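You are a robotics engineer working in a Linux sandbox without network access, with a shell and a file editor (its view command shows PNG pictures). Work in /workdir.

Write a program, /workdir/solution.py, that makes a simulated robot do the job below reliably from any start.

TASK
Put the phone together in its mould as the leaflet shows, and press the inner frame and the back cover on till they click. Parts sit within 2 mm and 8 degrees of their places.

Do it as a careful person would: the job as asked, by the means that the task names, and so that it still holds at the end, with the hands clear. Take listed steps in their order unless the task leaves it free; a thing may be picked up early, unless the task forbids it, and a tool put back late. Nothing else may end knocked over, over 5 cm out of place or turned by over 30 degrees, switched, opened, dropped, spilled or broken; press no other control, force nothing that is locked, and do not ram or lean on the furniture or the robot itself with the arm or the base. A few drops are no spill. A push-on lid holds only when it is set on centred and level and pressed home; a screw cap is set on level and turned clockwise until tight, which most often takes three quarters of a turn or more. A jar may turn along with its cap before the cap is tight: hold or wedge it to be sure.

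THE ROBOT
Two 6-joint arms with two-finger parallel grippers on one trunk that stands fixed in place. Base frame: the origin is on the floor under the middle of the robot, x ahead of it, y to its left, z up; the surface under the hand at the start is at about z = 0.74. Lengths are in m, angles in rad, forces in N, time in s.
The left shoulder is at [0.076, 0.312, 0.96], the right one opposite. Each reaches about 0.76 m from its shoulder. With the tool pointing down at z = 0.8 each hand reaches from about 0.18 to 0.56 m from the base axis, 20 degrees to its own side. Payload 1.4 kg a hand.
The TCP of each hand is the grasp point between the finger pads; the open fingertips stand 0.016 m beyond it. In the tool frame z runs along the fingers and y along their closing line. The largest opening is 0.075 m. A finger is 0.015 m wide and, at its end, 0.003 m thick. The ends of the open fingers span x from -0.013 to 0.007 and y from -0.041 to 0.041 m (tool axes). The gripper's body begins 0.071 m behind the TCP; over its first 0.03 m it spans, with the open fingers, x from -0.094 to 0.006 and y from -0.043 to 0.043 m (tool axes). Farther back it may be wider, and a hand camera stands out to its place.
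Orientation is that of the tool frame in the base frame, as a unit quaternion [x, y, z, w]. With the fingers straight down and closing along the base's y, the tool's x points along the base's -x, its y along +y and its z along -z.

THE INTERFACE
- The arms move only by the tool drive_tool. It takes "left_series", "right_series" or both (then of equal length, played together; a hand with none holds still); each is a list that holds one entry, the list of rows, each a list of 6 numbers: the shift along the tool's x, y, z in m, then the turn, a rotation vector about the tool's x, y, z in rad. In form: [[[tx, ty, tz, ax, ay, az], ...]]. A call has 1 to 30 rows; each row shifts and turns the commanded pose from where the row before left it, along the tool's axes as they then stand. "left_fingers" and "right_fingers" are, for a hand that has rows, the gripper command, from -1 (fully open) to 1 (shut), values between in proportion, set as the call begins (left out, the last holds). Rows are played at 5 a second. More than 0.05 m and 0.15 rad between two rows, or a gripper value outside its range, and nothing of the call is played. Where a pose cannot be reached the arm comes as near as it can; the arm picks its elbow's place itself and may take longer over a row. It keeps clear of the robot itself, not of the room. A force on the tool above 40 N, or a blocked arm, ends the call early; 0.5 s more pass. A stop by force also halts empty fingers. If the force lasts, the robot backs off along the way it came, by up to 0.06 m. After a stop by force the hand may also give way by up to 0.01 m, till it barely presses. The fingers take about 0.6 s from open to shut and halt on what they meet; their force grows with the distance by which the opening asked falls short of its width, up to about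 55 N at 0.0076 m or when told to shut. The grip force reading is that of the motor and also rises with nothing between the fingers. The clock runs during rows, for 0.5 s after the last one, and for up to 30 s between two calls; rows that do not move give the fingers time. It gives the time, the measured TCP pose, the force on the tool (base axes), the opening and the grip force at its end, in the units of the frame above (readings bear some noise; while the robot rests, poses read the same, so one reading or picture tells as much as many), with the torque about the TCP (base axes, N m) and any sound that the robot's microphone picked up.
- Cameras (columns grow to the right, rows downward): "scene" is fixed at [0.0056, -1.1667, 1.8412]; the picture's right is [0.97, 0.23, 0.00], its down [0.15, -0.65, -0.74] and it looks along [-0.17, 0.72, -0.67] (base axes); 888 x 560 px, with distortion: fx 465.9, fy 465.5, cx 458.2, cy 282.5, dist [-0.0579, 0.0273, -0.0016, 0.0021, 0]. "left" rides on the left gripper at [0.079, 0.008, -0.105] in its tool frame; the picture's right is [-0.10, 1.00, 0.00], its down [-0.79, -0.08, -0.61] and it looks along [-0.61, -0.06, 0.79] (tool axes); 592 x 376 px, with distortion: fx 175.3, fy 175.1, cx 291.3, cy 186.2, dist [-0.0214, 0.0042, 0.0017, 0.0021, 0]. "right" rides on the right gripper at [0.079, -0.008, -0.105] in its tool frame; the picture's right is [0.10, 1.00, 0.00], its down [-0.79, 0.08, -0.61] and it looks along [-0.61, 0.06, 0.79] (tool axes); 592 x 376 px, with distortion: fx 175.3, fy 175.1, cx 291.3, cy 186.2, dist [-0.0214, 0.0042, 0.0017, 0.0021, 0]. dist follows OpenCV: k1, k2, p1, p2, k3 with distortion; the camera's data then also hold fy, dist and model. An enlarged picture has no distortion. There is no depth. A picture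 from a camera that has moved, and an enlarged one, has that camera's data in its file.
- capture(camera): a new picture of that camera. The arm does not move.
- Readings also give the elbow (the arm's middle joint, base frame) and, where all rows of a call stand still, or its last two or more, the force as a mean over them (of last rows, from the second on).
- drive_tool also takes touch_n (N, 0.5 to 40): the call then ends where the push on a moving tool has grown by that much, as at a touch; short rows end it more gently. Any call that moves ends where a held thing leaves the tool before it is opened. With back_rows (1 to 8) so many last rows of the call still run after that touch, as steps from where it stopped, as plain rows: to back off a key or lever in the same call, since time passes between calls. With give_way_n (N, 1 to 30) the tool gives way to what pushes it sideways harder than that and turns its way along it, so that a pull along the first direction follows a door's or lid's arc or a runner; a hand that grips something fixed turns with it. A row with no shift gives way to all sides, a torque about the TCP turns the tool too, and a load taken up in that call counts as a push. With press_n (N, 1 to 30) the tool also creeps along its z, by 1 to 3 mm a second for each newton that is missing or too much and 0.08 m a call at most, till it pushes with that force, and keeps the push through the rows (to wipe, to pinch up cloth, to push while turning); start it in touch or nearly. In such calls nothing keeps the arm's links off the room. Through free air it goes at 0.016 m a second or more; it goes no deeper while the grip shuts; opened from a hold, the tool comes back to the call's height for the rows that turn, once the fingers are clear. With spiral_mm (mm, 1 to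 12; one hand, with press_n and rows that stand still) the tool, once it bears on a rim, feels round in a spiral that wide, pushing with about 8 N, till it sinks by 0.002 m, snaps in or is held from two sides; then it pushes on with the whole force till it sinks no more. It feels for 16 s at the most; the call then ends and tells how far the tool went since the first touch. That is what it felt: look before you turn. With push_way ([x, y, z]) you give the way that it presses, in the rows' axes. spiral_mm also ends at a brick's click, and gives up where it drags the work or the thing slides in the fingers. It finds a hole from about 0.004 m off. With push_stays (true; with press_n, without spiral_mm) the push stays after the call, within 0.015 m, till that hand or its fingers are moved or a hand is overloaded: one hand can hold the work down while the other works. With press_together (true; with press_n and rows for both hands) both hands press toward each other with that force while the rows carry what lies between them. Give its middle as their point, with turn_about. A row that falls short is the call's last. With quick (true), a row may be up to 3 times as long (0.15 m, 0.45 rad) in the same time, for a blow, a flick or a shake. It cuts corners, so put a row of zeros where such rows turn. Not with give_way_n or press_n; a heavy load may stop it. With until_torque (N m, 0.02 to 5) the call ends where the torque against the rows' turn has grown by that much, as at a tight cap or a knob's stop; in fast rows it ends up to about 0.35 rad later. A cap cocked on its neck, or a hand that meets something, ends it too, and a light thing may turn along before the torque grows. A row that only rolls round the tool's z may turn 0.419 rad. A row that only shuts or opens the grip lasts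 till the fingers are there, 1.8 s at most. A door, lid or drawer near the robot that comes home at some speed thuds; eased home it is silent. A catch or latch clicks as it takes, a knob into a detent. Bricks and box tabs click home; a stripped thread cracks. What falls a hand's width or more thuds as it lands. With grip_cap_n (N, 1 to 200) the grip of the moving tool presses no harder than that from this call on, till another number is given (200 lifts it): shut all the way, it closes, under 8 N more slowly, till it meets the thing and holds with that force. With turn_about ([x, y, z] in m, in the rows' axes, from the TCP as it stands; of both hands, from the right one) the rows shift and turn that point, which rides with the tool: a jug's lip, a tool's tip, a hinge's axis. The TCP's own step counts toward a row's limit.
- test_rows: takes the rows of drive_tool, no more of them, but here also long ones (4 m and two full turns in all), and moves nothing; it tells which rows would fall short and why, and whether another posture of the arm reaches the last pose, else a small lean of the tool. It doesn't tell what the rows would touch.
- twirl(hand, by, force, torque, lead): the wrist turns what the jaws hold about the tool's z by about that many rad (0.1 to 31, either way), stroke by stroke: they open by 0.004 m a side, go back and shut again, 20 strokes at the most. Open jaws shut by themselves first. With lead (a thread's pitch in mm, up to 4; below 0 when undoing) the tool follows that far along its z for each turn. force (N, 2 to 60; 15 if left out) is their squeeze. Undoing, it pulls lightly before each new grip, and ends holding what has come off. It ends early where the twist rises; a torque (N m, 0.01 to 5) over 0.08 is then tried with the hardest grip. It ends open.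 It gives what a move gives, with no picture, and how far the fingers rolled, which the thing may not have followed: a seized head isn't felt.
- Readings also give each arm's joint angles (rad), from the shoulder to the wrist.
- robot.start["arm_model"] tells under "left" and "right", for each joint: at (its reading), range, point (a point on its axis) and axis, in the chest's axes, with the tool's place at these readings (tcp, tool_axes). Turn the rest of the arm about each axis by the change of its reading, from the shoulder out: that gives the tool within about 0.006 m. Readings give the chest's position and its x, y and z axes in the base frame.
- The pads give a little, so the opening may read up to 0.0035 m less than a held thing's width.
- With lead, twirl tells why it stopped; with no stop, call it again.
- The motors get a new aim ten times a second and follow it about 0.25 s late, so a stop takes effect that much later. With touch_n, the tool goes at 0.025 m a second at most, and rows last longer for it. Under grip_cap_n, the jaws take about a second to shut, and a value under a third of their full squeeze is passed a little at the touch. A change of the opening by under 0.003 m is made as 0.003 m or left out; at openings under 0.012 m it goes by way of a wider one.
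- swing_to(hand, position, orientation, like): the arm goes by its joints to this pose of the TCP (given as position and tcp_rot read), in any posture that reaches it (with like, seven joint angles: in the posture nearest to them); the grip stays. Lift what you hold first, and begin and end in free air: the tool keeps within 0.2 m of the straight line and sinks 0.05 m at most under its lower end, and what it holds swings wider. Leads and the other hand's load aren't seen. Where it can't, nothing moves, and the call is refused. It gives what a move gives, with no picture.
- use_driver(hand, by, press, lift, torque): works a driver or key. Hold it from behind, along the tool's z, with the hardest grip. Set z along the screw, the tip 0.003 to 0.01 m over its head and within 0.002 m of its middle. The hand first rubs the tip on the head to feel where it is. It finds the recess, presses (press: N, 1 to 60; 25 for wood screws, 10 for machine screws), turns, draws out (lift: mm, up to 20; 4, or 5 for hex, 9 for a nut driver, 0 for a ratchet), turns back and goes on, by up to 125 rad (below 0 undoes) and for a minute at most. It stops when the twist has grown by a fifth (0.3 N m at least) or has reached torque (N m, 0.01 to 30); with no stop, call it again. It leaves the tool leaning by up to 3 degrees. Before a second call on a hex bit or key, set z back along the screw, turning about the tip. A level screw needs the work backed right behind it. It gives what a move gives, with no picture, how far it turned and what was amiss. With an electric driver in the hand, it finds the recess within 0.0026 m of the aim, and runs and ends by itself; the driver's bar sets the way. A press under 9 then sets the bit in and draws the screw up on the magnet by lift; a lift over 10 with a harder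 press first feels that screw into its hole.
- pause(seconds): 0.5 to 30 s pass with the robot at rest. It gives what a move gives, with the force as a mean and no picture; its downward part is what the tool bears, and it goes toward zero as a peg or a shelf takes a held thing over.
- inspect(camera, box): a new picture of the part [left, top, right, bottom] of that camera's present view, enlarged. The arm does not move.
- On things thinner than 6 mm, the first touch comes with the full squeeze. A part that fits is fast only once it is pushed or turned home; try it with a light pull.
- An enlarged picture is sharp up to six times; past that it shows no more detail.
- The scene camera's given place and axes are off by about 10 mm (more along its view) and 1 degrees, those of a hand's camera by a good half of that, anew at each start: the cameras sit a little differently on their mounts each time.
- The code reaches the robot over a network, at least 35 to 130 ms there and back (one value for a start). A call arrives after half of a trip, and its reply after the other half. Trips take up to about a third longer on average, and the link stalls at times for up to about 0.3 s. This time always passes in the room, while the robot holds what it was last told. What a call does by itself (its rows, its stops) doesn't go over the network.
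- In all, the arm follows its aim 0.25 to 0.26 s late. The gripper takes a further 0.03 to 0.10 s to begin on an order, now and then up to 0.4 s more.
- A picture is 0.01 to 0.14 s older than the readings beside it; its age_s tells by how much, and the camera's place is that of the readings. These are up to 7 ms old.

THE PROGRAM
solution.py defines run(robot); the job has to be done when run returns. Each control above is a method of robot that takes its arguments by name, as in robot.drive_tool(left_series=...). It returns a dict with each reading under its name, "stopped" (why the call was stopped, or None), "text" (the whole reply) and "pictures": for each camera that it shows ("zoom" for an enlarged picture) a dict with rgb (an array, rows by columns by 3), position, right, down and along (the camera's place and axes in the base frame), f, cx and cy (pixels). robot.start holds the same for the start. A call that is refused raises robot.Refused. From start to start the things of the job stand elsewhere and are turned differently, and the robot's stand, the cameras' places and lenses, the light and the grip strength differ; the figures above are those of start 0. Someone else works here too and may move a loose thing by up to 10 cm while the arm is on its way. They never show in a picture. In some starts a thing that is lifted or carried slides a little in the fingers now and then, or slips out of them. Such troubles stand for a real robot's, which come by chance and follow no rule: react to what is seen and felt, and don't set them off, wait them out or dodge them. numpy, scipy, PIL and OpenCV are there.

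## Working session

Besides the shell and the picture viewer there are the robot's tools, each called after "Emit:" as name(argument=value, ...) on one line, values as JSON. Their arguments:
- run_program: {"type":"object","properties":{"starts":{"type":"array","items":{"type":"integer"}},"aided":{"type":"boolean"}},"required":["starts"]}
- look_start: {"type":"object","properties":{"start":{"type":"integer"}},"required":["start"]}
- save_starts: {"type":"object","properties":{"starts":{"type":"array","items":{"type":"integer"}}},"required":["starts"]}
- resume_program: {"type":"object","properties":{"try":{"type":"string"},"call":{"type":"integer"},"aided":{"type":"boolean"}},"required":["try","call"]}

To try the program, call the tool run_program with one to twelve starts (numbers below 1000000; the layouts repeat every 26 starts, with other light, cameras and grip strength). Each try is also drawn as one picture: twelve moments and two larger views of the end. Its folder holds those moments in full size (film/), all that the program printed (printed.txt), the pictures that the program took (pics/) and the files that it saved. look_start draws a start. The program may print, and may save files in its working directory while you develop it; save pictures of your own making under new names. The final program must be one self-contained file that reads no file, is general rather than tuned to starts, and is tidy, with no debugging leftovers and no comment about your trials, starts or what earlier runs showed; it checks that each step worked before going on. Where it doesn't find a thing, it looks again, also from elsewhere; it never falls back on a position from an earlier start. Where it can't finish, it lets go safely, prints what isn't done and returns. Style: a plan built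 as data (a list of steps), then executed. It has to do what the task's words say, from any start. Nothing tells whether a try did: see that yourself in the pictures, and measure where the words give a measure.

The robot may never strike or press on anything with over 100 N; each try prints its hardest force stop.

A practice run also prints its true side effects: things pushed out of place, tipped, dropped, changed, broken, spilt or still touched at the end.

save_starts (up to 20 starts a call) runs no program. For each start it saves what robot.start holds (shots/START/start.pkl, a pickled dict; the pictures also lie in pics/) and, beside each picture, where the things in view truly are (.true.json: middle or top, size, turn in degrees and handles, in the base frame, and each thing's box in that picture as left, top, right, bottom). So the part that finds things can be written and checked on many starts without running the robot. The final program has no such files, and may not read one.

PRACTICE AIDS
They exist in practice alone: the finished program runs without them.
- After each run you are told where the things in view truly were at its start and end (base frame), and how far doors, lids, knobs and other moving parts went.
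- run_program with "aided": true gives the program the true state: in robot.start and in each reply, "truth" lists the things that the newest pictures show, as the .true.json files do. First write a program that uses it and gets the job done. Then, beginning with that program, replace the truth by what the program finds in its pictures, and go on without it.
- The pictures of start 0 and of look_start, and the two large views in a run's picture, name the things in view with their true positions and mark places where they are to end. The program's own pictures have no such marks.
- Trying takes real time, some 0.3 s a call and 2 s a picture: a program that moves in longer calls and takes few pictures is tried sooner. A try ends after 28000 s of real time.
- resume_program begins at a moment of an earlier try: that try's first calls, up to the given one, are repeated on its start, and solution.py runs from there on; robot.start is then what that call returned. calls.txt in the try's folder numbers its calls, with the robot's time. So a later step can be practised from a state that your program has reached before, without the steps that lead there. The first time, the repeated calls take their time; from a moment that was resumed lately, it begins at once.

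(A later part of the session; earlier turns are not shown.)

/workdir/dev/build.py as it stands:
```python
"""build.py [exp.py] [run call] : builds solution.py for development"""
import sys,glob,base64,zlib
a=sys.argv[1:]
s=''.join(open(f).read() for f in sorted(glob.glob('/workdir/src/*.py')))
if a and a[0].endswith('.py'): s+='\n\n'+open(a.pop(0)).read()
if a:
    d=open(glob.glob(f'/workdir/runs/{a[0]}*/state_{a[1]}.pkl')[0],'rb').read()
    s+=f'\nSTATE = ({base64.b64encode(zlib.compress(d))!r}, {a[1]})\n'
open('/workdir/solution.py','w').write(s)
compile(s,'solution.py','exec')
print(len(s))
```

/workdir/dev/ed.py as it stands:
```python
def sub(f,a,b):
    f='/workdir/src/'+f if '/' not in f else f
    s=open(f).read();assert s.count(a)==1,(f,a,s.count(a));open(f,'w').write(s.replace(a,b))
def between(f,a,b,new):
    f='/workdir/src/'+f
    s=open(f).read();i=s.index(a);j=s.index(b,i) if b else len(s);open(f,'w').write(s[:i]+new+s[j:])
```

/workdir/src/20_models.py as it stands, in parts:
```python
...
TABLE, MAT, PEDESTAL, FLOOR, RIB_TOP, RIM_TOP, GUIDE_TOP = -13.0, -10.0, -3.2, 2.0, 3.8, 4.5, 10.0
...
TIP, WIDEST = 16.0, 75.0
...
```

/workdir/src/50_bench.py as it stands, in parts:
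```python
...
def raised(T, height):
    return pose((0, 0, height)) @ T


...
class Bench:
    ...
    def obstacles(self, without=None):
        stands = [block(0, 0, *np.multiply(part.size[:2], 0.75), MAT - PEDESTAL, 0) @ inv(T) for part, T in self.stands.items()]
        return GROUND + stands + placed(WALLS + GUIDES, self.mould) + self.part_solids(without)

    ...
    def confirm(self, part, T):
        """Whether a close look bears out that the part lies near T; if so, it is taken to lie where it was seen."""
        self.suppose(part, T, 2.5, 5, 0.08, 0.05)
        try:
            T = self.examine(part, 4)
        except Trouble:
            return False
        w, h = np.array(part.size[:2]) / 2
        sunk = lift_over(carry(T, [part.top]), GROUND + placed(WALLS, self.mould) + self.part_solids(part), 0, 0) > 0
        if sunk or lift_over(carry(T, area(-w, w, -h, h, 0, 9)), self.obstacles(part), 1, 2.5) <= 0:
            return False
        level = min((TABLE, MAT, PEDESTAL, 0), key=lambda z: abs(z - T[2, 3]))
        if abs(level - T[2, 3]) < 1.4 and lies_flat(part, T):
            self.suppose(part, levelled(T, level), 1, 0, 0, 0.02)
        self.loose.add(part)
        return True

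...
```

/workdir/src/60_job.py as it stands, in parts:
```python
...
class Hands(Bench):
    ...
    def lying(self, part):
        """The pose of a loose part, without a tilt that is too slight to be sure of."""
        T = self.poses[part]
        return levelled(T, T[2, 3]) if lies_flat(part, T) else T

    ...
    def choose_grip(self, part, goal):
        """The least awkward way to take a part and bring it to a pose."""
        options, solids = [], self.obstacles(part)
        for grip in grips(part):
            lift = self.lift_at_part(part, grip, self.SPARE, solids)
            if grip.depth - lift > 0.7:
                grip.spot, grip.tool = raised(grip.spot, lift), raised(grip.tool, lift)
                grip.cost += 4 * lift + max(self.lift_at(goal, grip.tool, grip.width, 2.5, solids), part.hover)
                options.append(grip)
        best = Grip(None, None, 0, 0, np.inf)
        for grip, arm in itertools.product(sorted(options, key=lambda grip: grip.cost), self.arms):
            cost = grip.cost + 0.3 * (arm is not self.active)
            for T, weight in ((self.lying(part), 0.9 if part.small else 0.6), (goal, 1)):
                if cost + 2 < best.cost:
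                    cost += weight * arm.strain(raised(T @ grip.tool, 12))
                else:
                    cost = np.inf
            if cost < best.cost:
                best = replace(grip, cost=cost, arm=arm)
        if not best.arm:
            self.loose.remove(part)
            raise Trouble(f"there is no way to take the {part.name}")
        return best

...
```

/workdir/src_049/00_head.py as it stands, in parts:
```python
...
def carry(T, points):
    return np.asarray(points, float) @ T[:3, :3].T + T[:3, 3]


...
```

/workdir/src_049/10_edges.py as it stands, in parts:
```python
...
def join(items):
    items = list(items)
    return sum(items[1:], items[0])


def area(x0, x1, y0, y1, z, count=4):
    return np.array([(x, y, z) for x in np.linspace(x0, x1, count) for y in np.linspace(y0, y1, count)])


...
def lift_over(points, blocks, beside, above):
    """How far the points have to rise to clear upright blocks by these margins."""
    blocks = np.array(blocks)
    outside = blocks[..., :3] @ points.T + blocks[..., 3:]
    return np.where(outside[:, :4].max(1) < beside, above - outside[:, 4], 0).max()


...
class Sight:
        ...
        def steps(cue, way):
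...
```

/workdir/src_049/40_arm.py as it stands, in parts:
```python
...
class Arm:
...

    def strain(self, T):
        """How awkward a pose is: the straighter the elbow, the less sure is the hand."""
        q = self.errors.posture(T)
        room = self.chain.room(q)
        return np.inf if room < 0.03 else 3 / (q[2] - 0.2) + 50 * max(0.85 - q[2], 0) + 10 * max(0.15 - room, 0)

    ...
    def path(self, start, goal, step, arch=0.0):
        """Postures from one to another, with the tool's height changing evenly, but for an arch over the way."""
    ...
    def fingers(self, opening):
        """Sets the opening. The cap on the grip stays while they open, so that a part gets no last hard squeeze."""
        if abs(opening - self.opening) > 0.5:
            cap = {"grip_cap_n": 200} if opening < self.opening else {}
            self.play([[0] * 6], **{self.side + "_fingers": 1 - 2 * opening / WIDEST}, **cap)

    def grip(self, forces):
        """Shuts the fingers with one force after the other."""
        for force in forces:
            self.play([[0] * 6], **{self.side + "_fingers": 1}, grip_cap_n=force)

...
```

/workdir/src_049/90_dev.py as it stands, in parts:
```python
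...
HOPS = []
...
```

```bash
cd /workdir; python3 - <<'EOF'
import sys; sys.path.insert(0,'/workdir/dev')
from ed import *
sub('50_bench.py','''        if sunk or lift_over(carry(T, area(-w, w, -h, h, 0, 9)), self.obstacles(part), 1, 2.5) <= 0:
''','''        afloat = T[2, 3] > PEDESTAL + 2 and lift_over(carry(T, area(-w, w, -h, h, 0, 9)), self.obstacles(part), 1, 2.5) <= 0
        if sunk or afloat:
''')
sub('40_arm.py','''        """Sets the opening. The cap on the grip stays while they open, so that a part gets no last hard squeeze."""
''','''        """Sets the opening; one just short of the widest is avoided, as the fingers make no small steps. The cap on
        the grip stays while they open, so that a part gets no last hard squeeze."""
        opening = WIDEST if opening > WIDEST - 3.5 else opening
''')
EOF
sed -n '/STATE selfie/,/STATE motor/p' runs/065_start226/log.txt | cut -c1-250; echo; sed -n '/STATE small/,/STATE earp/p' runs/065_start227/log.txt | cut -c1-250
```

```text
STATE selfie camera 282
PICK selfie camera left spot [0.00 0.00 -0.05 0.00 0.00 0.00] roll/pitch [  0. -21.] elbows (0.96 1.32) cost 11.56 cpu 2.14 c 282
  L54l t445 c287 tip [208.7 -60.2  21.8] d [-0.5 -0.1 -1.3] all 0.64/175 mat 0.88/116 -rul 1.00/23 sel 0.86/65 [205.11 -59.96 -3.20 0.00 0.00 1.92] 
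  AIM left c 288
  L55l t450 c292 tip [207.1 -61.9   0.3] d [ 0.6 -0.9 -0.2] all 0.93/137 mat 1.00/118 rul 1.00/24 sel 0.82/62 [205.05 -59.94 -3.20 0.00 0.00 2.06] 
  L56l t473 c302 tip [208.  -59.5  -0.9] d [-0.2  0.2  0.1] all 0.99/144 mat 1.00/116 rul 1.00/24 sel 0.87/66 [204.99 -59.94 -3.20 0.00 0.00 2.11] 
  HOPS 9 first [-1.4 -1.2 -2.8] rms [0.7 0.5 1.7] bias [-0.  -0.1 -0.3  0.1 -0.   0.1]
  CLOSED at [-0.36 -0.55 -0.27 -0.10 -0.00 -0.13] opening 0.00 of 8 kick [2.5 3.2 4.9]
TROUBLE the fingers did not shut on the selfie camera c 304
STATE selfie camera 305
acquire right [-3.33 2.44 -8.95 0.18 0.18 0.77] [515.41 139.35 753.55 -0.00 -0.00 -91.26] c 313
  L57r t498 c319 tip [220.8 -93.4 152.1] d [-2.3 -3.8  1.6] all 0.91/634 mat 1.00/367 mou 0.94/188 +-rul 0.98/87 
cand selfie camera ((0.91 207.63 -59.50 -0.42 11.59) (0.37 208.32 -65.42 -3.16 11.49))
  L58r t503 c322 tip [200.2 -46.6  31.1] d [ 0.9  0.3 -0.4] all 0.91/407 mat 0.88/269 mou 0.96/140 rul 0.89/79 sel 1.00/76 [207.17 -59.09 -1.71 -0.66 -1.68 11.32] 
  L59r t506 c325 tip [143.6 -82.   27. ] d [ 1.2 -0.3 -0.7] all 0.96/391 mat 0.97/262 mou 0.95/129 rul 0.98/87 sel 0.97/74 [206.74 -58.55 -2.99 0.43 -0.64 11.51] 
PICK selfie camera left spot [-0.80 0.00 -0.05 0.00 0.00 0.00] roll/pitch [  0. -18.] elbows (0.87 1.28) cost 12.42 cpu 2.70 c 325
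  L60l t523 c331 tip [207.  -58.7  13.6] d [ 0.  -0.6 -0.4] all 0.94/137 mat 1.00/115 rul 1.00/21 sel 0.82/62 [206.77 -58.53 -3.20 0.00 0.00 11.44] 
  AIM left c 332
  L61l t528 c336 tip [207.8 -58.4   2.4] d [ 0.9 -0.2  0.7] all 0.94/133 mat 1.00/113 rul 1.00/21 sel 0.84/64 [206.82 -58.52 -3.20 0.00 0.00 11.46] 
  L62l t556 c348 tip [208.  -57.1   0. ] d [-1.   0.6 -0.3] all 0.94/133 mat 1.00/112 rul 1.00/21 sel 0.78/59 [206.81 -58.55 -3.20 0.00 0.00 11.42] 
  L63l t568 c354 tip [209.  -57.8  -0.9] d [ 0.1 -0.2 -0.1] all 0.94/133 mat 1.00/112 rul 1.00/21 sel 0.75/57 [206.82 -58.56 -3.20 0.00 0.00 11.39] 
  HOPS 15 first [-1.5 -0.  -1.2] rms [1.1 1.3 2.8] bias [-0.1 -0.  -0.2  0.  -0.2 -0. ]
  CLOSED at [0.53 0.21 -0.01 0.18 -0.02 -0.01] opening 6.60 of 8 kick [ 0.1 -0.1  0. ]
  L64l t570 c358 tip [209.1 -57.8  -0.9] d [0.  0.2 0.2] mat 1.00/114 mat 1.00/114 rul 1.00/21 sel 0.96/50 [206.90 -58.17 -3.10 0.37 -4.11 11.35] 
     held 0.92/49 6.60 [0.12 0.00 -0.24 0.00 -0.44 0.00] to seat [139.32 -34.64 -5.10 0.37 -4.11 11.34]
  IN HAND [0.54 -0.08 0.09 0.23 4.06 0.00]
  L65l t575 c362 tip [ 72.3 -24.3  25.1] d [0.8 0.6 1. ] mou 0.95/456 
     held 0.77/41 6.60 [0.19 -0.01 -0.47 -0.00 -0.18 -0.00] to seat [2.58 -0.58 20.93 -0.22 -4.12 0.07]
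  AIM left c 363
  L66l t581 c367 tip [ 68.9 -24.4   9. ] d [-0.6  0.3  0.1] mou 0.94/442 
     held 0.91/50 6.60 [0.28 -0.01 -0.59 -0.00 -0.38 -0.00] to seat [-0.84 -0.71 4.79 -0.44 -4.15 0.05]
  L67l t609 c379 tip [ 70.3 -23.5   7.5] d [ 0.6 -0.   0.2] mou 0.96/447 
     held 0.91/50 6.60 [0.27 -0.01 -0.58 -0.00 -0.36 -0.00] to seat [0.54 0.16 3.36 -0.24 -4.01 -0.04]
  HOPS 11 first [-0.4 -1.  -1.8] rms [0.7 0.6 1. ] bias [-0.  -0.  -0.  -0.1 -0.1 -0. ]
  RELEASE selfie camera [0.40 0.16 3.36 -0.01 0.05 -0.04] spare 2 c 379
     kick [-0.2  0.2 -0.2]
  L68l t615 c384 tip [ 70.1 -24.   18.4] d [ 0.9 -0.8 -0.2] mou 0.96/449 sel 0.91/69 [68.26 -23.50 2.38 1.07 -8.76 0.45] 
  L69l t618 c387 tip [126.1   8.   14.7] d [-2.7 -0.7 -0.9] mou 0.89/227 sel 0.80/61 [68.52 -23.34 2.18 1.64 -9.25 0.97] 
  OFFSET selfie camera [0.95 0.14 0.18 1.64 -9.25 0.97] sd z 0.23 c 387
STATE motor 387

STATE small camera 172
PICK small camera left spot [0.00 0.00 0.30 0.00 0.00 90.00] roll/pitch [  0. -33.] elbows (0.97 1.61) cost 14.24 cpu 3.78 c 172
  L32l t279 c176 tip [200.7 -10.1  19.1] d [0.3 0.1 0.1] all 0.82/249 mat 1.00/81 mou 0.86/141 --sma 0.80/64 [199.98 -15.07 -3.20 0.00 0.00 0.40] 
  AIM left c 177
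  L33l t285 c181 tip [200.4 -11.6   3.9] d [ 0.8 -0.7 -0.3] all 0.82/238 mat 1.00/75 mou 0.85/133 --sma 0.82/66 [199.96 -15.01 -3.20 0.00 0.00 0.45] 
  L34l t299 c188 tip [200.2  -9.7   1.1] d [ 0.7 -0.2  0.5] all 0.81/234 mat 0.99/72 mou 0.86/131 --sma 0.80/64 [199.95 -14.95 -3.20 0.00 0.00 0.54] 
  HOPS 6 first [-0.3 -0.2 -0.7] rms [1.3 1.3 1.5] bias [-0.  -0.  -0.1 -0.   0.  -0.1]
  CLOSED at [0.29 -1.38 0.64 -0.31 -0.12 -0.17] opening 10.00 of 11 kick [-0.3  0.1 -0.1]
  L35l t302 c192 tip [200.   -9.8   0.9] d [-1.   0.4 -0.6] all 0.80/235 mat 0.99/77 mou 0.85/131 --sma 0.92/57 [200.19 -14.89 -3.37 1.10 0.09 0.85] 
     held 0.92/60 10.00 [0.00 -0.00 -0.01 -0.00 -0.08 -0.00] to seat [155.09 -15.57 -5.37 1.10 0.09 0.93]
  IN HAND [0.72 0.07 0.09 -0.38 1.03 -0.37]
  L36l t308 c196 tip [46.3  7.  26. ] d [1.7 0.8 1.7] mou 0.69/617 
     held 0.83/54 10.00 [0.01 -0.00 0.05 -0.00 0.46 -0.00] to seat [1.26 1.03 19.79 1.03 0.39 0.05]
  AIM left c 197
  L37l t314 c201 tip [44.8  6.2 11.9] d [-1.1  0.7 -0.1] mou 0.73/595 
     held 0.92/60 10.00 [-0.03 0.00 0.06 0.00 -0.01 -0.00] to seat [-0.27 0.22 5.71 1.09 0.35 0.11]
  L38l t342 c213 tip [45.2  5.9  9.2] d [ 0.5 -0.1  0. ] mou 0.73/594 
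     held 0.94/61 10.00 [-0.07 0.00 0.08 0.00 -0.09 -0.00] to seat [0.14 -0.06 2.94 1.18 0.40 0.06]
  HOPS 11 first [ 0.8 -0.5 -0.7] rms [0.7 0.6 0.5] bias [-0.   0.  -0.1  0.  -0.  -0.1]
  RELEASE small camera [0.16 -0.10 2.94 0.14 0.02 0.06] spare 2 c 213
     kick [ 0.1 -0.1 -0.1]
  L39l t348 c218 tip [44.5  4.4 18.4] d [-0.3  0.1  0.5] mou 0.66/546 !sma 0.74/59 [44.67 1.78 3.11 11.72 0.13 0.78] sma 0.72/58 [44.77 2.71 2.61 12.15 0.12 0.60] 
TROUBLE the small camera is not where it was c 221
  L40l t351 c221 tip [-24.7   3.5  20.6] d [ 1.2 -0.3  0.5] mou 0.74/589 !sma 0.54/43 [44.71 2.20 2.85 11.84 0.30 0.84] !sma 0.51/50 [45.06 2.43 2.59 11.66 -0.05 0.83] 
STATE small camera 221
  L41l t355 c227 tip [ 19.4 -48.  149.6] d [-1.5  0.7 -0.9] all 0.74/793 mat 1.00/339 mou 0.97/305 +-++-+rul 1.00/53 
cand small camera ((0.74 44.10 0.02 3.66 0.44) (0.46 77.95 -41.12 1.87 0.70) (0.44 -32.03 109.51 -4.03 2.84))
  L42l t361 c230 tip [49.4  9.6 32.1] d [ 0.7 -0.3 -0.9] mou 0.75/606 sma 0.97/78 [44.08 0.44 3.71 0.70 0.17 0.41] 
  L43l t364 c233 tip [-11.7  44.   32.3] d [-0.1  0.3  0.9] mou 0.63/497 sma 0.96/77 [44.77 1.42 2.19 0.97 -0.49 0.39] 
  L44l t366 c236 tip [47.   9.2 28.5] d [-1.3 -0.1 -1. ] mou 0.78/602 sma 0.97/78 [44.78 1.42 2.19 1.43 -0.50 0.32] 
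  L45l t369 c239 tip [-12.3  44.1  30.6] d [ 1.6 -0.1  1. ] mou 0.65/481 sma 0.99/79 [44.79 1.39 2.15 0.69 -0.41 0.32] 
  OFFSET small camera [-0.20 0.20 0.15 0.69 -0.41 0.29] sd z 0.20 c 239
STATE earpiece 239
```

```bash
cd /workdir; sed -n '/STATE back cover/,$p' runs/065_start220/log.txt | cut -c1-220; echo; grep -B8 -A8 "TROUBLE the mould" runs/065_start232/log.txt | cut -c1-250
```

```text
STATE back cover 555
PICK back cover left spot [-45.00 0.00 -1.50 0.00 0.00 0.00] roll/pitch [  0. -18.] elbows (0.87 2.03) cost 10.89 cpu 4.46 c 555
  L122l t814 c559 tip [105.1  87.4  24.1] d [-1.1  0.8  0.4] all 0.75/304 mat 1.00/151 mou 0.77/99 rul 1.00/34 !bac 0.65/172 [147.19 85.15 -3.33 -0.03 0.00 -0.26] bac 0.63/161 [147.25 84.99 -3.20 0.00 0.00 -0.08] 
  AIM left c 560
  L123l t821 c564 tip [103.9  84.2   0.2] d [ 0.3 -0.2 -0.1] all 0.87/198 mat 1.00/125 mou 0.79/81 rul 0.97/30 !bac 0.67/172 [147.10 84.97 -3.33 -0.03 0.02 -0.00] bac 0.68/174 [147.30 85.04 -3.20 0.00 0.00 -0.02] 
  L124l t836 c571 tip [104.9  86.1  -2.2] d [0.1 0.2 0.6] all 0.87/196 mat 0.99/125 mou 0.76/78 rul 1.00/30 !bac 0.68/173 [147.39 84.90 -3.30 -0.01 0.01 0.00] bac 0.91/233 [148.39 84.97 -3.20 0.00 0.00 -0.03] 
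  HOPS 6 first [-1.1 -0.7 -1.1] rms [1.2 0.8 2.1] bias [-0.1 -0.2  0.3 -0.4 -0.1 -0. ]
  CLOSED at [-1.00 1.15 0.32 0.27 -0.29 0.06] opening 66.90 of 68 kick [ 0.2 -0.1  0.1]
  L125l t841 c575 tip [104.5  86.   -2.6] d [-0.5 -0.  -0.5] all 0.72/177 !mat 0.38/105 !mat 0.38/105 mou 0.71/72 rul 1.00/30 bac 0.85/211 [148.95 86.26 -2.49 1.24 0.23 0.37] 
     held 0.94/229 66.90 [-0.36 0.01 0.01 0.03 0.11 -0.01] to seat [148.55 107.03 -9.99 1.24 0.23 0.47]
  IN HAND [-1.85 0.01 -0.94 -1.06 -0.49 -0.22]
  L126l t848 c579 tip [-43.3 -20.7  27.5] d [1.8 0.2 0.7] mou 0.84/125 
     held 0.93/227 66.90 [-0.30 -0.03 -0.13 0.05 0.16 -0.04] to seat [0.85 -0.49 20.31 0.25 -0.02 -0.20]
  AIM left c 580
  L127l t854 c584 tip [-44.9 -21.8  13.9] d [ 0.2 -0.3 -0.2] mou 0.83/179 
     held 0.96/233 66.90 [-0.46 -0.01 0.22 0.05 0.07 -0.03] to seat [-0.71 -1.30 6.33 -0.37 0.45 0.14]
  L128l t858 c587 tip [-45.1 -21.1  10.7] d [-0.3 -0.1 -0.1] mou 0.78/175 
     held 0.95/231 66.90 [-0.50 -0.01 0.30 0.03 0.04 -0.02] to seat [-0.90 -0.76 3.23 -0.17 0.26 -0.03]
  HOPS 2 first [-0.9 -1.1 -1.3] rms [0.6 0.7 0.6] bias [-0.1 -0.2  0.1 -0.3 -0.2 -0.1]
  RELEASE back cover [-0.90 -0.76 3.23 -0.17 0.26 -0.03] spare 8 c 587
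     kick [ 0.1  0.1 -0. ]
  L129l t862 c591 tip [-44.3 -19.7  22.1] d [0.2 0.1 0.3] mou 0.76/214 bac 0.93/233 [0.71 -20.40 9.52 0.24 0.04 2.32] 
  L130l t865 c594 tip [-10.9  40.5  21.8] d [-0.8  0.5  0.1] mou 0.72/207 bac 0.77/180 [0.62 -20.39 9.59 0.21 0.08 2.33] 
  OFFSET back cover [0.40 0.07 2.09 0.21 0.08 2.58] sd z 0.09 c 594
  COAX back cover
  L131l t869 c597 tip [  7.8 -20.5  20. ] d [-0.4  0.3 -0.2] mou 0.94/205 
  AIM left c 598
  L132l t875 c601 tip [  7.3 -21.6  15.9] d [ 0.6 -0.6 -0. ] mou 0.95/209 
  L133l t887 c606 tip [  7.  -20.8  12.9] d [ 0.   0.1 -0.2] mou 0.95/208 
  HOPS 5 first [-0.9 -0.6 -1.8] rms [1.2 0.5 0.7] bias [ 0.  -0.2 -0.  -0.1 -0.1 -0.1]
  PUSH clicks 1 calls 4 tip [  6.6 -20.2  12.3]
  L134l t899 c615 tip [  7.5 -19.3  21.7] d [-0.8  0.7 -0.1] mou 0.95/206 bac 0.98/252 [-0.19 -20.45 9.63 0.11 -0.12 2.12] 
  L135l t902 c618 tip [  7.9 -89.4  22.3] d [-0.4 -0.3  0.1] mou 0.95/201 bac 0.99/218 [-0.14 -20.39 9.62 -0.22 -0.18 2.14] 
  OFFSET back cover [-0.42 0.12 2.12 -0.22 -0.18 2.58] sd z 0.10 c 618
  COAX back cover
  L136l t906 c621 tip [  7.2 -20.8  21.2] d [ 1.3 -0.3  0.4] mou 0.96/218 
  AIM left c 622
  L137l t912 c625 tip [  6.2 -20.7  15.5] d [-0.9  0.4 -0.3] mou 0.95/207 
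  L138l t915 c627 tip [  6.3 -20.6  14.5] d [-0.  -0.  -0.3] mou 0.96/212 
  HOPS 2 first [ 0.2 -0.7 -1.9] rms [0.5 0.1 1.1] bias [-0.1 -0.2  0.1 -0.2 -0.1 -0.1]
  PUSH clicks 1 calls 4 tip [  7.7 -21.   12.4]
  L139l t928 c636 tip [  7.8 -22.1  21.1] d [ 0.7 -0.6  0.5] mou 0.96/214 bac 0.97/248 [0.80 -20.74 9.58 0.27 -0.00 1.90] 
  L140l t931 c639 tip [  7.4 -90.6  22.6] d [-1.1  0.3 -0.1] mou 0.95/200 bac 0.97/211 [0.86 -20.68 9.58 -0.13 -0.11 1.92] 
  OFFSET back cover [0.56 -0.06 2.08 -0.13 -0.11 2.56] sd z 0.10 c 639
TROUBLE the back cover does not lie in its place c 639
STATE back cover 639
PICK back cover left spot [0.00 0.00 -1.23 0.00 0.00 0.00] roll/pitch [ 0. -0.] elbows (1.61 1.62) cost 6.69 cpu 1.24 c 639
  L141l t935 c642 tip [  1.9 -21.8  19.5] d [ 1.   0.  -0.4] mou 0.97/235 bac 0.93/237 [0.82 -20.71 9.62 -0.08 -0.10 1.93] 
  AIM left c 643
  L142l t941 c647 tip [  0.2 -21.5  12.2] d [ 0.8 -0.3  0.1] mou 0.97/221 bac 0.92/236 [0.81 -20.71 9.63 -0.05 -0.10 1.94] 
  L143l t964 c657 tip [ -1.2 -21.5   8. ] d [-0.5 -0.4 -0.2] mou 0.96/214 bac 0.95/244 [0.80 -20.72 9.64 -0.02 -0.09 1.94] 
  HOPS 9 first [-1.4 -0.5 -0.3] rms [0.9 0.6 1.1] bias [-0.  -0.1 -0.1 -0.1 -0.2 -0. ]
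  CLOSED at [-2.05 -0.67 -0.39 -0.20 0.09 -0.11] opening 66.90 of 68 kick [ 0.4 -0.5 -0. ]
  L144l t968 c661 tip [ -1.  -21.    8.2] d [-0.1  0.9  0.2] mou 0.95/218 bac 0.93/224 [0.83 -21.00 9.74 0.19 -0.04 2.00] 
     held 0.93/224 66.90 [0.01 -0.00 -0.00 -0.01 -0.01 -0.00] to seat [0.37 -0.43 2.24 0.19 -0.04 2.65]
  IN HAND [-1.83 0.07 -0.31 -0.23 0.15 -0.16]
  L145l t970 c664 tip [ -0.4 -19.4  25.5] d [0.2 0.3 0.1] mou 1.00/177 
     held 0.95/229 66.90 [0.03 -0.03 0.08 -0.05 0.05 -0.03] to seat [0.94 1.10 19.59 0.18 -0.11 0.27]
  AIM left c 665
  L146l t977 c669 tip [ -2.9 -22.   11.4] d [-0.7 -0.5 -0.5] mou 0.97/193 
     held 0.94/227 66.90 [-0.05 -0.03 0.08 -0.03 0.04 -0.03] to seat [-1.46 -1.50 5.43 -0.26 0.45 0.03]
  L147l t983 c673 tip [ -1.  -20.5   8.2] d [ 0.7 -0.2  0.3] mou 0.96/204 
     held 0.93/223 66.90 [-0.06 -0.04 0.09 -0.01 -0.11 -0.03] to seat [0.37 -0.04 2.28 0.05 -0.11 -0.03]
  HOPS 3 first [-0.8 -1.  -0.9] rms [0.4 0.6 0.8] bias [-0.1 -0.2  0.1 -0.1 -0.1 -0.1]
  RELEASE back cover [0.37 -0.04 2.28 0.05 -0.11 -0.03] spare 8 c 673
     kick [ 0.3 -0.2 -0.3]
  L148l t987 c677 tip [ -0.3 -19.7  20.2] d [0.2 0.3 0. ] mou 0.95/233 bac 0.98/251 [0.89 -20.69 8.71 0.37 -0.08 -0.60] 
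  L149l t990 c680 tip [ 68.5 -18.3  21.6] d [-0.6  0.2 -0.2] mou 0.97/160 bac 1.00/207 [0.86 -20.69 8.67 0.40 -0.06 -0.60] 
  OFFSET back cover [0.39 -0.12 1.17 0.40 -0.06 0.05] sd z 0.12 c 680
STATE press back cover 680
  L150l t994 c683 tip [  7.8 -21.7  22.2] d [0.4 0.3 0.1] mou 0.94/222 
  AIM left c 684
  L151l t1000 c687 tip [  5.8 -21.5  15. ] d [ 0.4 -1.2  0.1] mou 0.95/223 
  L152l t1003 c689 tip [  6.9 -20.5  11.5] d [-0.   0.7  0.1] mou 0.94/211 
  HOPS 2 first [-2.1  0.3 -0.9] rms [0.5 0.5 0.3] bias [ 0.1 -0.1 -0.1 -0.1 -0.2 -0. ]
  HEARD snap c 692
  PUSH clicks 2 calls 3 tip [  7.8 -21.1   9.7]
END calls 696 cpu 139.59

     check selfie camera 1.00/76 [0.47 0.27 0.00 -0.00 0.01 -0.27]
STATE check 489
  L98r t794 c492 tip [-49.7 -17.   42.6] d [ 1.9 -1.2 -1. ] mou 0.85/397 
     check charging board 0.80/43 [-0.14 -0.29 -0.00 -0.04 0.00 -1.16]
     check motor 0.84/54 [0.34 -0.02 -0.00 -0.03 -0.02 0.00]
     check loudspeaker 1.00/60 [0.41 -0.27 0.00 0.02 0.06 -0.19]
     check battery 1.00/99 [0.18 0.02 0.00 0.00 -0.03 0.00]
STATE nudge 492
TROUBLE the mould is not where it was c 495
  L99r t797 c495 tip [-67.4 -30.7  28.1] d [0. 0. 0.] !mou 0.58/290 !mou 0.43/185 !mou 0.37/160 
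  L100r t802 c501 tip [ 15.7 -32.8 150. ] d [-2.1 -0.9  1.4] all 0.88/494 mat 1.00/343 ++rul 1.00/61 
MOULD True [-0.79 -19.72 0.00 0.00 0.00 0.01]
STATE nudge 501
  L101r t806 c504 tip [-66.2 -30.   31.4] d [ 2.1  0.1 -1.5] mou 0.89/370 lou 1.00/60 [-59.68 -41.46 1.62 -0.66 -0.22 -0.19] 
  L102r t810 c507 tip [-30.4  29.8  28.4] d [-0.1 -1.1  0.1] mou 0.91/339 lou 1.00/60 [-59.67 -41.53 1.80 -0.67 -0.31 -0.16] 
  OFFSET loudspeaker [0.13 -0.27 -0.20 -0.67 -0.31 -0.19] sd z 0.22 c 507
  L103r t814 c510 tip [-64.6 -40.6  20.8] d [ 0.7  1.7 -0.2] mou 0.90/242 
```

```bash
cd /workdir; cat > dev/ks.py <<'EOF'
import glob,re,sys,numpy as np
rows=[]
for f in sorted(sum((glob.glob(f'/workdir/runs/{p}*/log.txt') for p in sys.argv[1:]),[])):
    for l in open(f):
        m=re.match(r'PICK (.*) (left|right) spot.*pitch \[\s*(\S+)\s+(\S+)\s*\] elbows \((\S+) (\S+)\)',l)
        if m: cur=m.groups()
        m=re.match(r'  HOPS (\d+)',l)
        if m: hops=int(m[1])
        m=re.match(r'  CLOSED.*opening (\S+) of (\S+) kick \[(.*)\]',l)
        if m: rows.append((float(cur[4]),cur[0],f.split('/')[-2][-3:],float(cur[3]),hops,float(m[1]),float(m[2]),np.array(m[3].split(),float)))
small=('large camera','small camera','earpiece','selfie camera','motor')
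for kind in (True,False):
    R=sorted([r for r in rows if (r[1] in small)==kind],key=lambda r:r[0])
    for lo,hi in ((0,.95),(.95,1.1),(1.1,1.3),(1.3,1.6),(1.6,3)):
        S=[r for r in R if lo<=r[0]<hi]
        if S: print(kind,lo,hi,len(S),'hops %.1f'%np.mean([r[4] for r in S]),'kick z',' '.join('%.1f'%v for v in sorted(r[7][2] for r in S)))
EOF
python3 dev/ks.py 065; echo; python3 dev/ks.py 049; cat dev/kk.py | head -30; ls exp
```

```text
True 0 0.95 4 hops 8.2 kick z 0.0 0.0 -0.0 0.1
True 0.95 1.1 7 hops 5.4 kick z -1.1 -0.1 0.0 0.0 -0.0 0.1 4.9
True 1.1 1.3 6 hops 5.7 kick z -0.1 0.0 -0.0 0.1 0.3 0.4
True 1.3 1.6 12 hops 3.8 kick z -0.2 -0.2 -0.1 -0.0 0.0 0.0 0.0 0.1 0.1 0.1 0.1 0.1
True 1.6 3 22 hops 3.0 kick z -0.1 -0.1 -0.1 -0.1 -0.1 0.0 -0.0 0.0 -0.0 -0.0 -0.0 -0.0 -0.0 0.0 0.0 0.1 0.1 0.1 0.1 0.1 0.1 0.1
False 0 0.95 19 hops 8.1 kick z -2.4 -2.3 -2.1 -1.6 -0.6 -0.6 -0.5 -0.3 -0.2 -0.2 -0.1 0.1 0.3 0.6 0.6 0.6 1.3 1.3 1.7
False 0.95 1.1 10 hops 4.8 kick z -0.7 -0.6 -0.5 -0.5 0.2 0.2 0.3 0.5 0.8 2.2
False 1.1 1.3 6 hops 5.0 kick z -0.3 0.0 0.2 0.2 0.4 0.4
False 1.3 1.6 1 hops 6.0 kick z -0.3
False 1.6 3 28 hops 3.2 kick z -1.4 -0.7 -0.5 -0.4 -0.3 -0.3 -0.2 -0.2 -0.2 -0.2 -0.1 -0.1 -0.1 -0.1 -0.1 -0.0 0.0 0.0 -0.0 0.0 -0.0 0.0 -0.0 0.1 0.1 0.2 0.2 0.2

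True 0 0.95 10 hops 8.6 kick z -0.6 -0.0 0.1 0.2 0.2 0.3 0.3 0.5 0.9 1.9
True 0.95 1.1 2 hops 5.0 kick z -1.6 0.0
True 1.1 1.3 3 hops 3.0 kick z -0.6 -0.5 0.5
True 1.3 1.6 11 hops 3.9 kick z -1.5 -0.4 -0.3 -0.2 -0.1 -0.0 0.0 0.0 0.1 0.2 0.4
True 1.6 3 19 hops 3.7 kick z -0.5 -0.3 -0.3 -0.2 -0.2 -0.1 -0.1 -0.1 -0.1 -0.1 -0.1 -0.1 0.0 -0.0 0.0 -0.0 0.1 0.2 0.7
False 0 0.95 11 hops 9.3 kick z -0.6 -0.4 -0.1 -0.0 -0.0 0.0 0.4 0.6 1.1 1.3 1.9
False 0.95 1.1 11 hops 4.0 kick z -3.2 -0.3 -0.1 0.0 0.2 0.3 0.3 0.4 1.1 1.3 2.2
False 1.1 1.3 2 hops 3.0 kick z -0.2 -0.1
False 1.3 1.6 1 hops 9.0 kick z 0.1
False 1.6 3 20 hops 3.0 kick z -1.3 -0.4 -0.2 -0.2 -0.1 -0.1 -0.1 -0.1 -0.1 -0.1 -0.1 -0.0 -0.0 0.0 0.0 -0.0 0.0 0.0 0.2 0.2
import glob,re,sys,numpy as np
np.set_printoptions(precision=2,suppress=True,linewidth=200)
K=[];R=[]
for f in sorted(glob.glob('runs/04*/log.txt')+glob.glob('runs/03[5-9]*/log.txt')+glob.glob('runs/05*/log.txt')+glob.glob('runs/06*/log.txt')):
    L=open(f).read().split('\n')
    for i,l in enumerate(L):
        if l.startswith('PICK'): pk=l
        if 'HOPS' in l: hp=l
        if 'CLOSED' in l:
            k=np.array(l.split('kick')[1].strip(' []').split(),float)
            el=float(re.search(r'elbows \((\S+)',pk).group(1))
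            K.append((*k,el))
            if np.abs(k).max()>1.5: print(f[5:17],pk[5:19],'el',el,k,hp.strip()[:90],'|',L[i+1][:50] if 'TROUBLE' in L[i+1] else L[i+2][:50] if 'TROUBLE' in L[i+2] else '')
        if l.startswith('     kick'):
            R.append(np.array(l.split('kick')[1].strip(' []').split(),float))
K=np.array(K);R=np.array(R)
print(len(K),np.sqrt((K[:,:3]**2).mean(0)),np.percentile(abs(K[:,2]),[50,80,90,95,99]),len(R),np.sqrt((R**2).mean(0)))
for a,b in ((0,.95),(.95,1.2),(1.2,1.5),(1.5,3)):
    m=(K[:,3]>a)&(K[:,3]<=b);print(a,b,m.sum(),np.sqrt((K[m,:3]**2).mean(0)),(abs(K[m,2])>1).mean())
cont.py
e1.py
e2.py
e3.py
e4.py
e5.py
e6.py
fault.py
kick.py
pop.py
pop2.py
rest.py
squeeze.py
touch.py
truth.py
```

```bash
cd /workdir; for d in runs/065*; do echo $d; grep "     check" $d/log.txt | awk '{printf "%s ", $0; print ""}' | sed 's/     check //' | awk '{n=split($0,a,"["); split(a[2],b," "); m=split(a[1],c," "); printf "%s:%s(%s,%s,%s) ", substr(c[1],1,3), c[m], b[1], b[2], b[6]} END {print ""}'; done; grep -h OFFSET runs/065*/log.txt | awk '{s=$0; sub(/.*\[/,"",s); sub(/\].*/,"",s); split(s,b," "); if (b[4]^2+b[5]^2>9) print}'
```

```text
runs/065_start216
log:0.99/115(-0.01,-0.06,0.53]) lar:1.00/84(-0.02,0.44,0.25]) sma:1.00/80(-0.06,-0.04,0.24]) ear:1.00/50(0.25,0.50,0.17]) sel:1.00/76(-0.03,0.34,-0.05]) cha:0.81/44(-0.19,-0.04,0.44]) mot:0.92/59(0.03,-0.67,0.00]) lou:1.00/60(0.16,-0.02,0.20]) bat:1.00/99(0.17,0.21,0.13]) 
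runs/065_start220
log:1.00/116(-0.28,0.01,0.07]) lar:1.00/84(-0.41,-0.05,0.20]) sma:1.00/80(-0.47,0.18,0.01]) ear:1.00/50(-0.37,0.17,-0.02]) sel:1.00/76(-0.44,-0.22,0.05]) cha:0.89/48(-0.27,-0.23,-0.30]) mot:0.59/38(-0.60,-0.59,-0.00]) lou:1.00/60(-0.23,-0.48,-0.12]) bat:1.00/86(-0.09,-0.40,-0.10]) 
runs/065_start222
log:0.99/115(0.15,0.09,0.08]) lar:0.89/75(-0.05,-0.23,0.14]) sma:0.91/73(0.17,-0.18,-0.05]) ear:1.00/50(0.23,-0.00,-0.08]) sel:0.99/75(0.23,-0.03,0.54]) cha:0.59/32(-0.01,-0.01,-0.25]) mot:0.91/58(0.66,-0.84,0.00]) lou:1.00/60(0.23,-0.27,-0.01]) bat:1.00/99(-0.21,0.16,-0.14]) 
runs/065_start224
log:0.98/114(0.27,0.10,-0.11]) lar:0.96/81(0.12,0.04,-0.00]) sma:0.97/78(0.05,-0.18,0.22]) ear:1.00/50(0.10,-0.05,-0.48]) sel:0.97/74(-0.17,-0.02,-0.12]) cha:0.76/41(-0.24,-0.03,-0.50]) mot:0.88/56(0.23,0.16,-0.00]) lou:1.00/60(0.27,0.12,-0.32]) bat:1.00/99(-0.03,0.44,-0.51]) 
runs/065_start225
log:0.99/115(0.11,-0.21,-0.35]) lar:1.00/84(0.20,-0.18,-0.11]) sma:0.97/78(-0.26,-0.17,0.13]) ear:1.00/50(0.00,-0.54,-0.04]) sel:1.00/76(0.08,-0.36,0.66]) cha:0.67/36(-0.12,-0.23,0.08]) mot:0.86/55(0.67,-0.21,0.00]) lou:1.00/60(0.09,-0.06,-0.35]) bat:1.00/99(0.04,-0.06,0.17]) 
runs/065_start226
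log:0.99/115(-0.20,-0.17,-0.32]) lar:0.96/81(-0.05,0.11,0.05]) sma:0.85/68(-0.18,0.22,0.08]) ear:1.00/50(0.08,0.22,-0.05]) sel:1.00/76(0.10,-0.06,0.03]) cha:0.87/47(-0.41,-0.09,0.01]) mot:0.62/40(-0.19,-0.31,-0.00]) lou:1.00/60(0.16,-0.24,0.11]) bat:1.00/81(0.01,0.07,-0.10]) 
runs/065_start227
log:0.99/115(-0.67,0.00,-0.06]) lar:0.61/51(-0.21,-0.50,-0.06]) sma:0.68/54(-0.46,-0.04,0.04]) ear:1.00/50(-0.21,-0.06,0.07]) sel:0.87/66(-0.45,-0.26,0.12]) cha:0.80/43(-0.72,-0.12,0.20]) mot:0.62/40(-0.20,-0.66,-0.00]) lou:1.00/60(-0.16,-0.20,-0.57]) bat:0.99/80(-0.15,-0.19,0.02]) 
runs/065_start228
log:1.00/116(-0.24,0.18,-0.03]) lar:0.99/83(-0.31,-0.22,0.06]) sma:0.99/79(0.09,0.19,0.09]) ear:1.00/50(-0.21,0.15,0.11]) sel:0.80/61(0.10,-0.11,-0.07]) cha:0.89/48(0.19,-0.05,1.30]) mot:0.92/59(-0.35,-0.55,-0.00]) lou:1.00/60(-0.31,-0.14,0.01]) bat:1.00/95(0.36,0.18,0.04]) 
runs/065_start231
log:0.97/112(-0.02,0.13,0.02]) lar:1.00/84(-0.20,-0.27,-0.08]) sma:1.00/80(-0.06,0.18,-0.37]) ear:1.00/50(-0.29,0.16,-0.08]) sel:1.00/76(0.17,-0.33,-0.04]) cha:0.89/48(-0.16,0.47,-0.48]) mot:0.70/45(-0.15,-0.14,-0.00]) lou:1.00/60(-0.07,0.23,0.15]) bat:1.00/87(0.14,0.46,-0.11]) 
runs/065_start232
log:0.99/115(0.10,0.34,0.23]) lar:0.99/83(-0.02,0.11,0.03]) sma:0.96/77(0.44,0.24,0.22]) ear:1.00/50(0.08,0.27,0.12]) sel:1.00/76(0.47,0.27,-0.27]) cha:0.80/43(-0.14,-0.29,-1.16]) mot:0.84/54(0.34,-0.02,0.00]) lou:1.00/60(0.41,-0.27,-0.19]) bat:1.00/99(0.18,0.02,0.00]) 
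  OFFSET charging board [-0.73 -0.09 0.40 3.39 2.15 -0.38] sd z 0.79 c 123
  OFFSET selfie camera [0.42 -0.01 0.25 1.06 -6.04 0.23] sd z 0.21 c 327
  OFFSET charging board [0.04 0.33 -0.33 2.06 2.31 1.60] sd z 0.29 c 116
  OFFSET selfie camera [0.95 0.14 0.18 1.64 -9.25 0.97] sd z 0.23 c 387
  OFFSET selfie camera [0.09 -0.25 0.38 0.68 -6.26 0.59] sd z 0.20 c 319
  OFFSET selfie camera [-0.29 -0.10 0.18 -0.73 6.90 0.12] sd z 0.23 c 326
  OFFSET charging board [-0.06 0.35 -0.40 4.32 2.04 1.31] sd z 0.41 c 111
```

```bash
cd /workdir; python3 dev/plan.py 18 6 20 9 3 2 2>&1 | grep -E "start|camera|earp|motor" > /tmp/a.txt; python3 - <<'EOF'
import sys; sys.path.insert(0,'/workdir/dev')
from ed import *
sub('40_arm.py','''    def strain(self, T):
        """How awkward a pose is: the straighter the elbow, the less sure is the hand."""''','''    def strain(self, T, bend=0.85):
        """How awkward a pose is: the straighter the elbow, the less sure is the hand. It should bend by so much."""''')
sub('40_arm.py','50 * max(0.85 - q[2], 0)','50 * max(bend - q[2], 0)')
sub('60_job.py','''            for T, weight in ((self.lying(part), 0.9 if part.small else 0.6), (goal, 1)):
                if cost + 2 < best.cost:
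                    cost += weight * arm.strain(raised(T @ grip.tool, 12))''','''            for T, weight, bend in ((self.lying(part), 0.6, 1.15 if part.small else 0.85), (goal, 1, 0.85)):
                if cost + 2 < best.cost:
                    cost += weight * arm.strain(raised(T @ grip.tool, 12), bend)''')
EOF
python3 dev/plan.py 18 6 20 9 3 2 2>&1 | grep -E "start|camera|earp|motor" > /tmp/b.txt; paste <(cut -c1-18,24-25,48-100 /tmp/a.txt) <(cut -c19-25,48-100 /tmp/b.txt)
```

```text
start 18 (493, 135)	, -90)
  large camera     0roll  0 pitch  21 hover 2.4 cost 12.6 elbow 0.93 1.08	l q   0roll  0 pitch  30 hover 2.4 cost 12.6 elbow 1.17 1.22
  small camera    90roll  0 pitch  30 hover 2.2 cost 13.5 elbow 0.94 1.58	l q  90roll  0 pitch  36 hover 2.2 cost 14.1 elbow 1.14 1.71
  earpiece         0roll  0 pitch  21 hover 2.5 cost 10.9 elbow 1.16 1.38	l q   0roll  0 pitch  21 hover 2.5 cost 10.0 elbow 1.16 1.38
  selfie camera    0 roll  0 pitch  21 hover 2.2 cost 12.0 elbow 0.91 1.2	l q   0 roll  0 pitch  30 hover 2.2 cost 12.0 elbow 1.18 1.3
  motor           90roll -0 pitch   9 hover 2.2 cost 7.8 elbow 1.44 1.42 	l q  90roll -0 pitch   9 hover 2.2 cost 7.0 elbow 1.44 1.42 
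start 6 (493, 85, 	-90)
  large camera     0roll  0 pitch  30 hover 2.4 cost 15.1 elbow 0.93 1.07	r q 180roll  0 pitch  30 hover 2.4 cost 14.4 elbow 1.23 0.87
  small camera    90roll -0 pitch  27 hover 2.2 cost 13.5 elbow 1.66 0.87	r q  90roll -0 pitch  27 hover 2.2 cost 12.6 elbow 1.66 0.87
  earpiece        80roll  0 pitch  18 hover 2.4 cost 10.4 elbow 1.83 0.97	r q 180roll  0 pitch  18 hover 2.4 cost 9.8 elbow 1.83 0.97 
  selfie camera   90 roll  0 pitch  21 hover 2.9 cost 11.4 elbow 1.78 1.0	r q  90 roll  0 pitch  21 hover 2.9 cost 10.8 elbow 1.78 1.0
  motor           90roll -0 pitch   9 hover 2.2 cost 8.4 elbow 1.40 1.31 	l q  90roll -0 pitch   9 hover 2.2 cost 7.6 elbow 1.40 1.31 
start 20 (493, 35,	 -90)
  large camera    80roll  0 pitch  21 hover 2.4 cost 12.6 elbow 1.27 0.90	r q 180roll  0 pitch  21 hover 2.4 cost 11.8 elbow 1.27 0.90
  small camera    90roll  0 pitch  21 hover 2.2 cost 11.1 elbow 1.63 0.98	r q  90roll  0 pitch  21 hover 2.2 cost 10.4 elbow 1.63 0.98
  earpiece        80roll  0 pitch   9 hover 2.4 cost 8.6 elbow 1.83 1.02 	r q 180roll  0 pitch   9 hover 2.4 cost 8.0 elbow 1.83 1.02 
  selfie camera   80 roll  0 pitch  15 hover 2.2 cost 9.6 elbow 1.66 1.02	r q 180 roll  0 pitch  15 hover 2.2 cost 9.0 elbow 1.66 1.02
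  motor           90roll  0 pitch  12 hover 2.2 cost 8.9 elbow 1.41 1.25 	l q  90roll -0 pitch   9 hover 2.2 cost 8.2 elbow 1.32 1.16 
start 9 (493, -15,	 -90)
  large camera     0roll  0 pitch   0 hover 2.4 cost 8.8 elbow 1.37 1.09 	r q   0roll  0 pitch   0 hover 2.4 cost 8.0 elbow 1.37 1.09 
  small camera     0roll  0 pitch   0 hover 2.2 cost 8.7 elbow 1.48 1.02 	r q   0roll  0 pitch   0 hover 2.2 cost 8.0 elbow 1.48 1.02 
  earpiece        80roll  0 pitch   3 hover 2.4 cost 7.4 elbow 1.86 1.15 	r q 180roll  0 pitch   3 hover 2.4 cost 6.9 elbow 1.86 1.15 
  selfie camera    0 roll  0 pitch   3 hover 2.2 cost 7.7 elbow 1.72 1.25	r q   0 roll  0 pitch   3 hover 2.2 cost 7.1 elbow 1.72 1.25
  motor           90roll -0 pitch  15 hover 2.2 cost 9.8 elbow 1.38 1.15 	l q  90roll -0 pitch  15 hover 2.2 cost 9.0 elbow 1.38 1.15 
start 3 (430, 338,	 -45)
  large camera     0roll  0 pitch   9 hover 2.4 cost 8.4 elbow 1.16 1.50 	l q   0roll  0 pitch   9 hover 2.4 cost 7.5 elbow 1.16 1.50 
  small camera     0roll  0 pitch  18 hover 2.2 cost 9.9 elbow 1.01 1.74 	l q   0roll  0 pitch  24 hover 2.2 cost 9.6 elbow 1.20 1.83 
  earpiece         0roll  0 pitch  21 hover 2.5 cost 9.5 elbow 1.43 1.88 	l q   0roll  0 pitch  21 hover 2.5 cost 8.8 elbow 1.43 1.88 
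  selfie camera    0 roll  0 pitch  15 hover 2.2 cost 9.0 elbow 1.11 1.71	l q   0 roll  0 pitch  18 hover 2.2 cost 8.3 elbow 1.21 1.76
  motor           90roll  0 pitch   0 hover 2.2 cost 5.5 elbow 1.98 1.86 	l q  90roll  0 pitch   0 hover 2.2 cost 5.0 elbow 1.98 1.86 
start 2 (443, 135,	 -90)
  large camera     0roll  0 pitch  12 hover 2.4 cost 9.5 elbow 1.09 1.32 	l q   0roll  0 pitch  15 hover 2.4 cost 8.7 elbow 1.17 1.36 
  small camera    90roll  0 pitch  21 hover 2.2 cost 10.8 elbow 1.00 1.63	l q  90roll -0 pitch  27 hover 2.2 cost 10.5 elbow 1.18 1.76
  earpiece         0roll  0 pitch  21 hover 2.5 cost 9.7 elbow 1.44 1.68 	l q   0roll  0 pitch  21 hover 2.5 cost 9.0 elbow 1.44 1.68 
  selfie camera    0 roll  0 pitch  12 hover 2.2 cost 9.4 elbow 0.99 1.45	l q   0 roll  0 pitch  18 hover 2.2 cost 8.7 elbow 1.18 1.54
  motor           90roll  0 pitch   3 hover 2.2 cost 6.6 elbow 1.59 1.57 	l q  90roll  0 pitch   0 hover 2.2 cost 5.9 elbow 1.51 1.49 
```

```bash
cd /workdir; python3 dev/build.py
```

```text
98064
```

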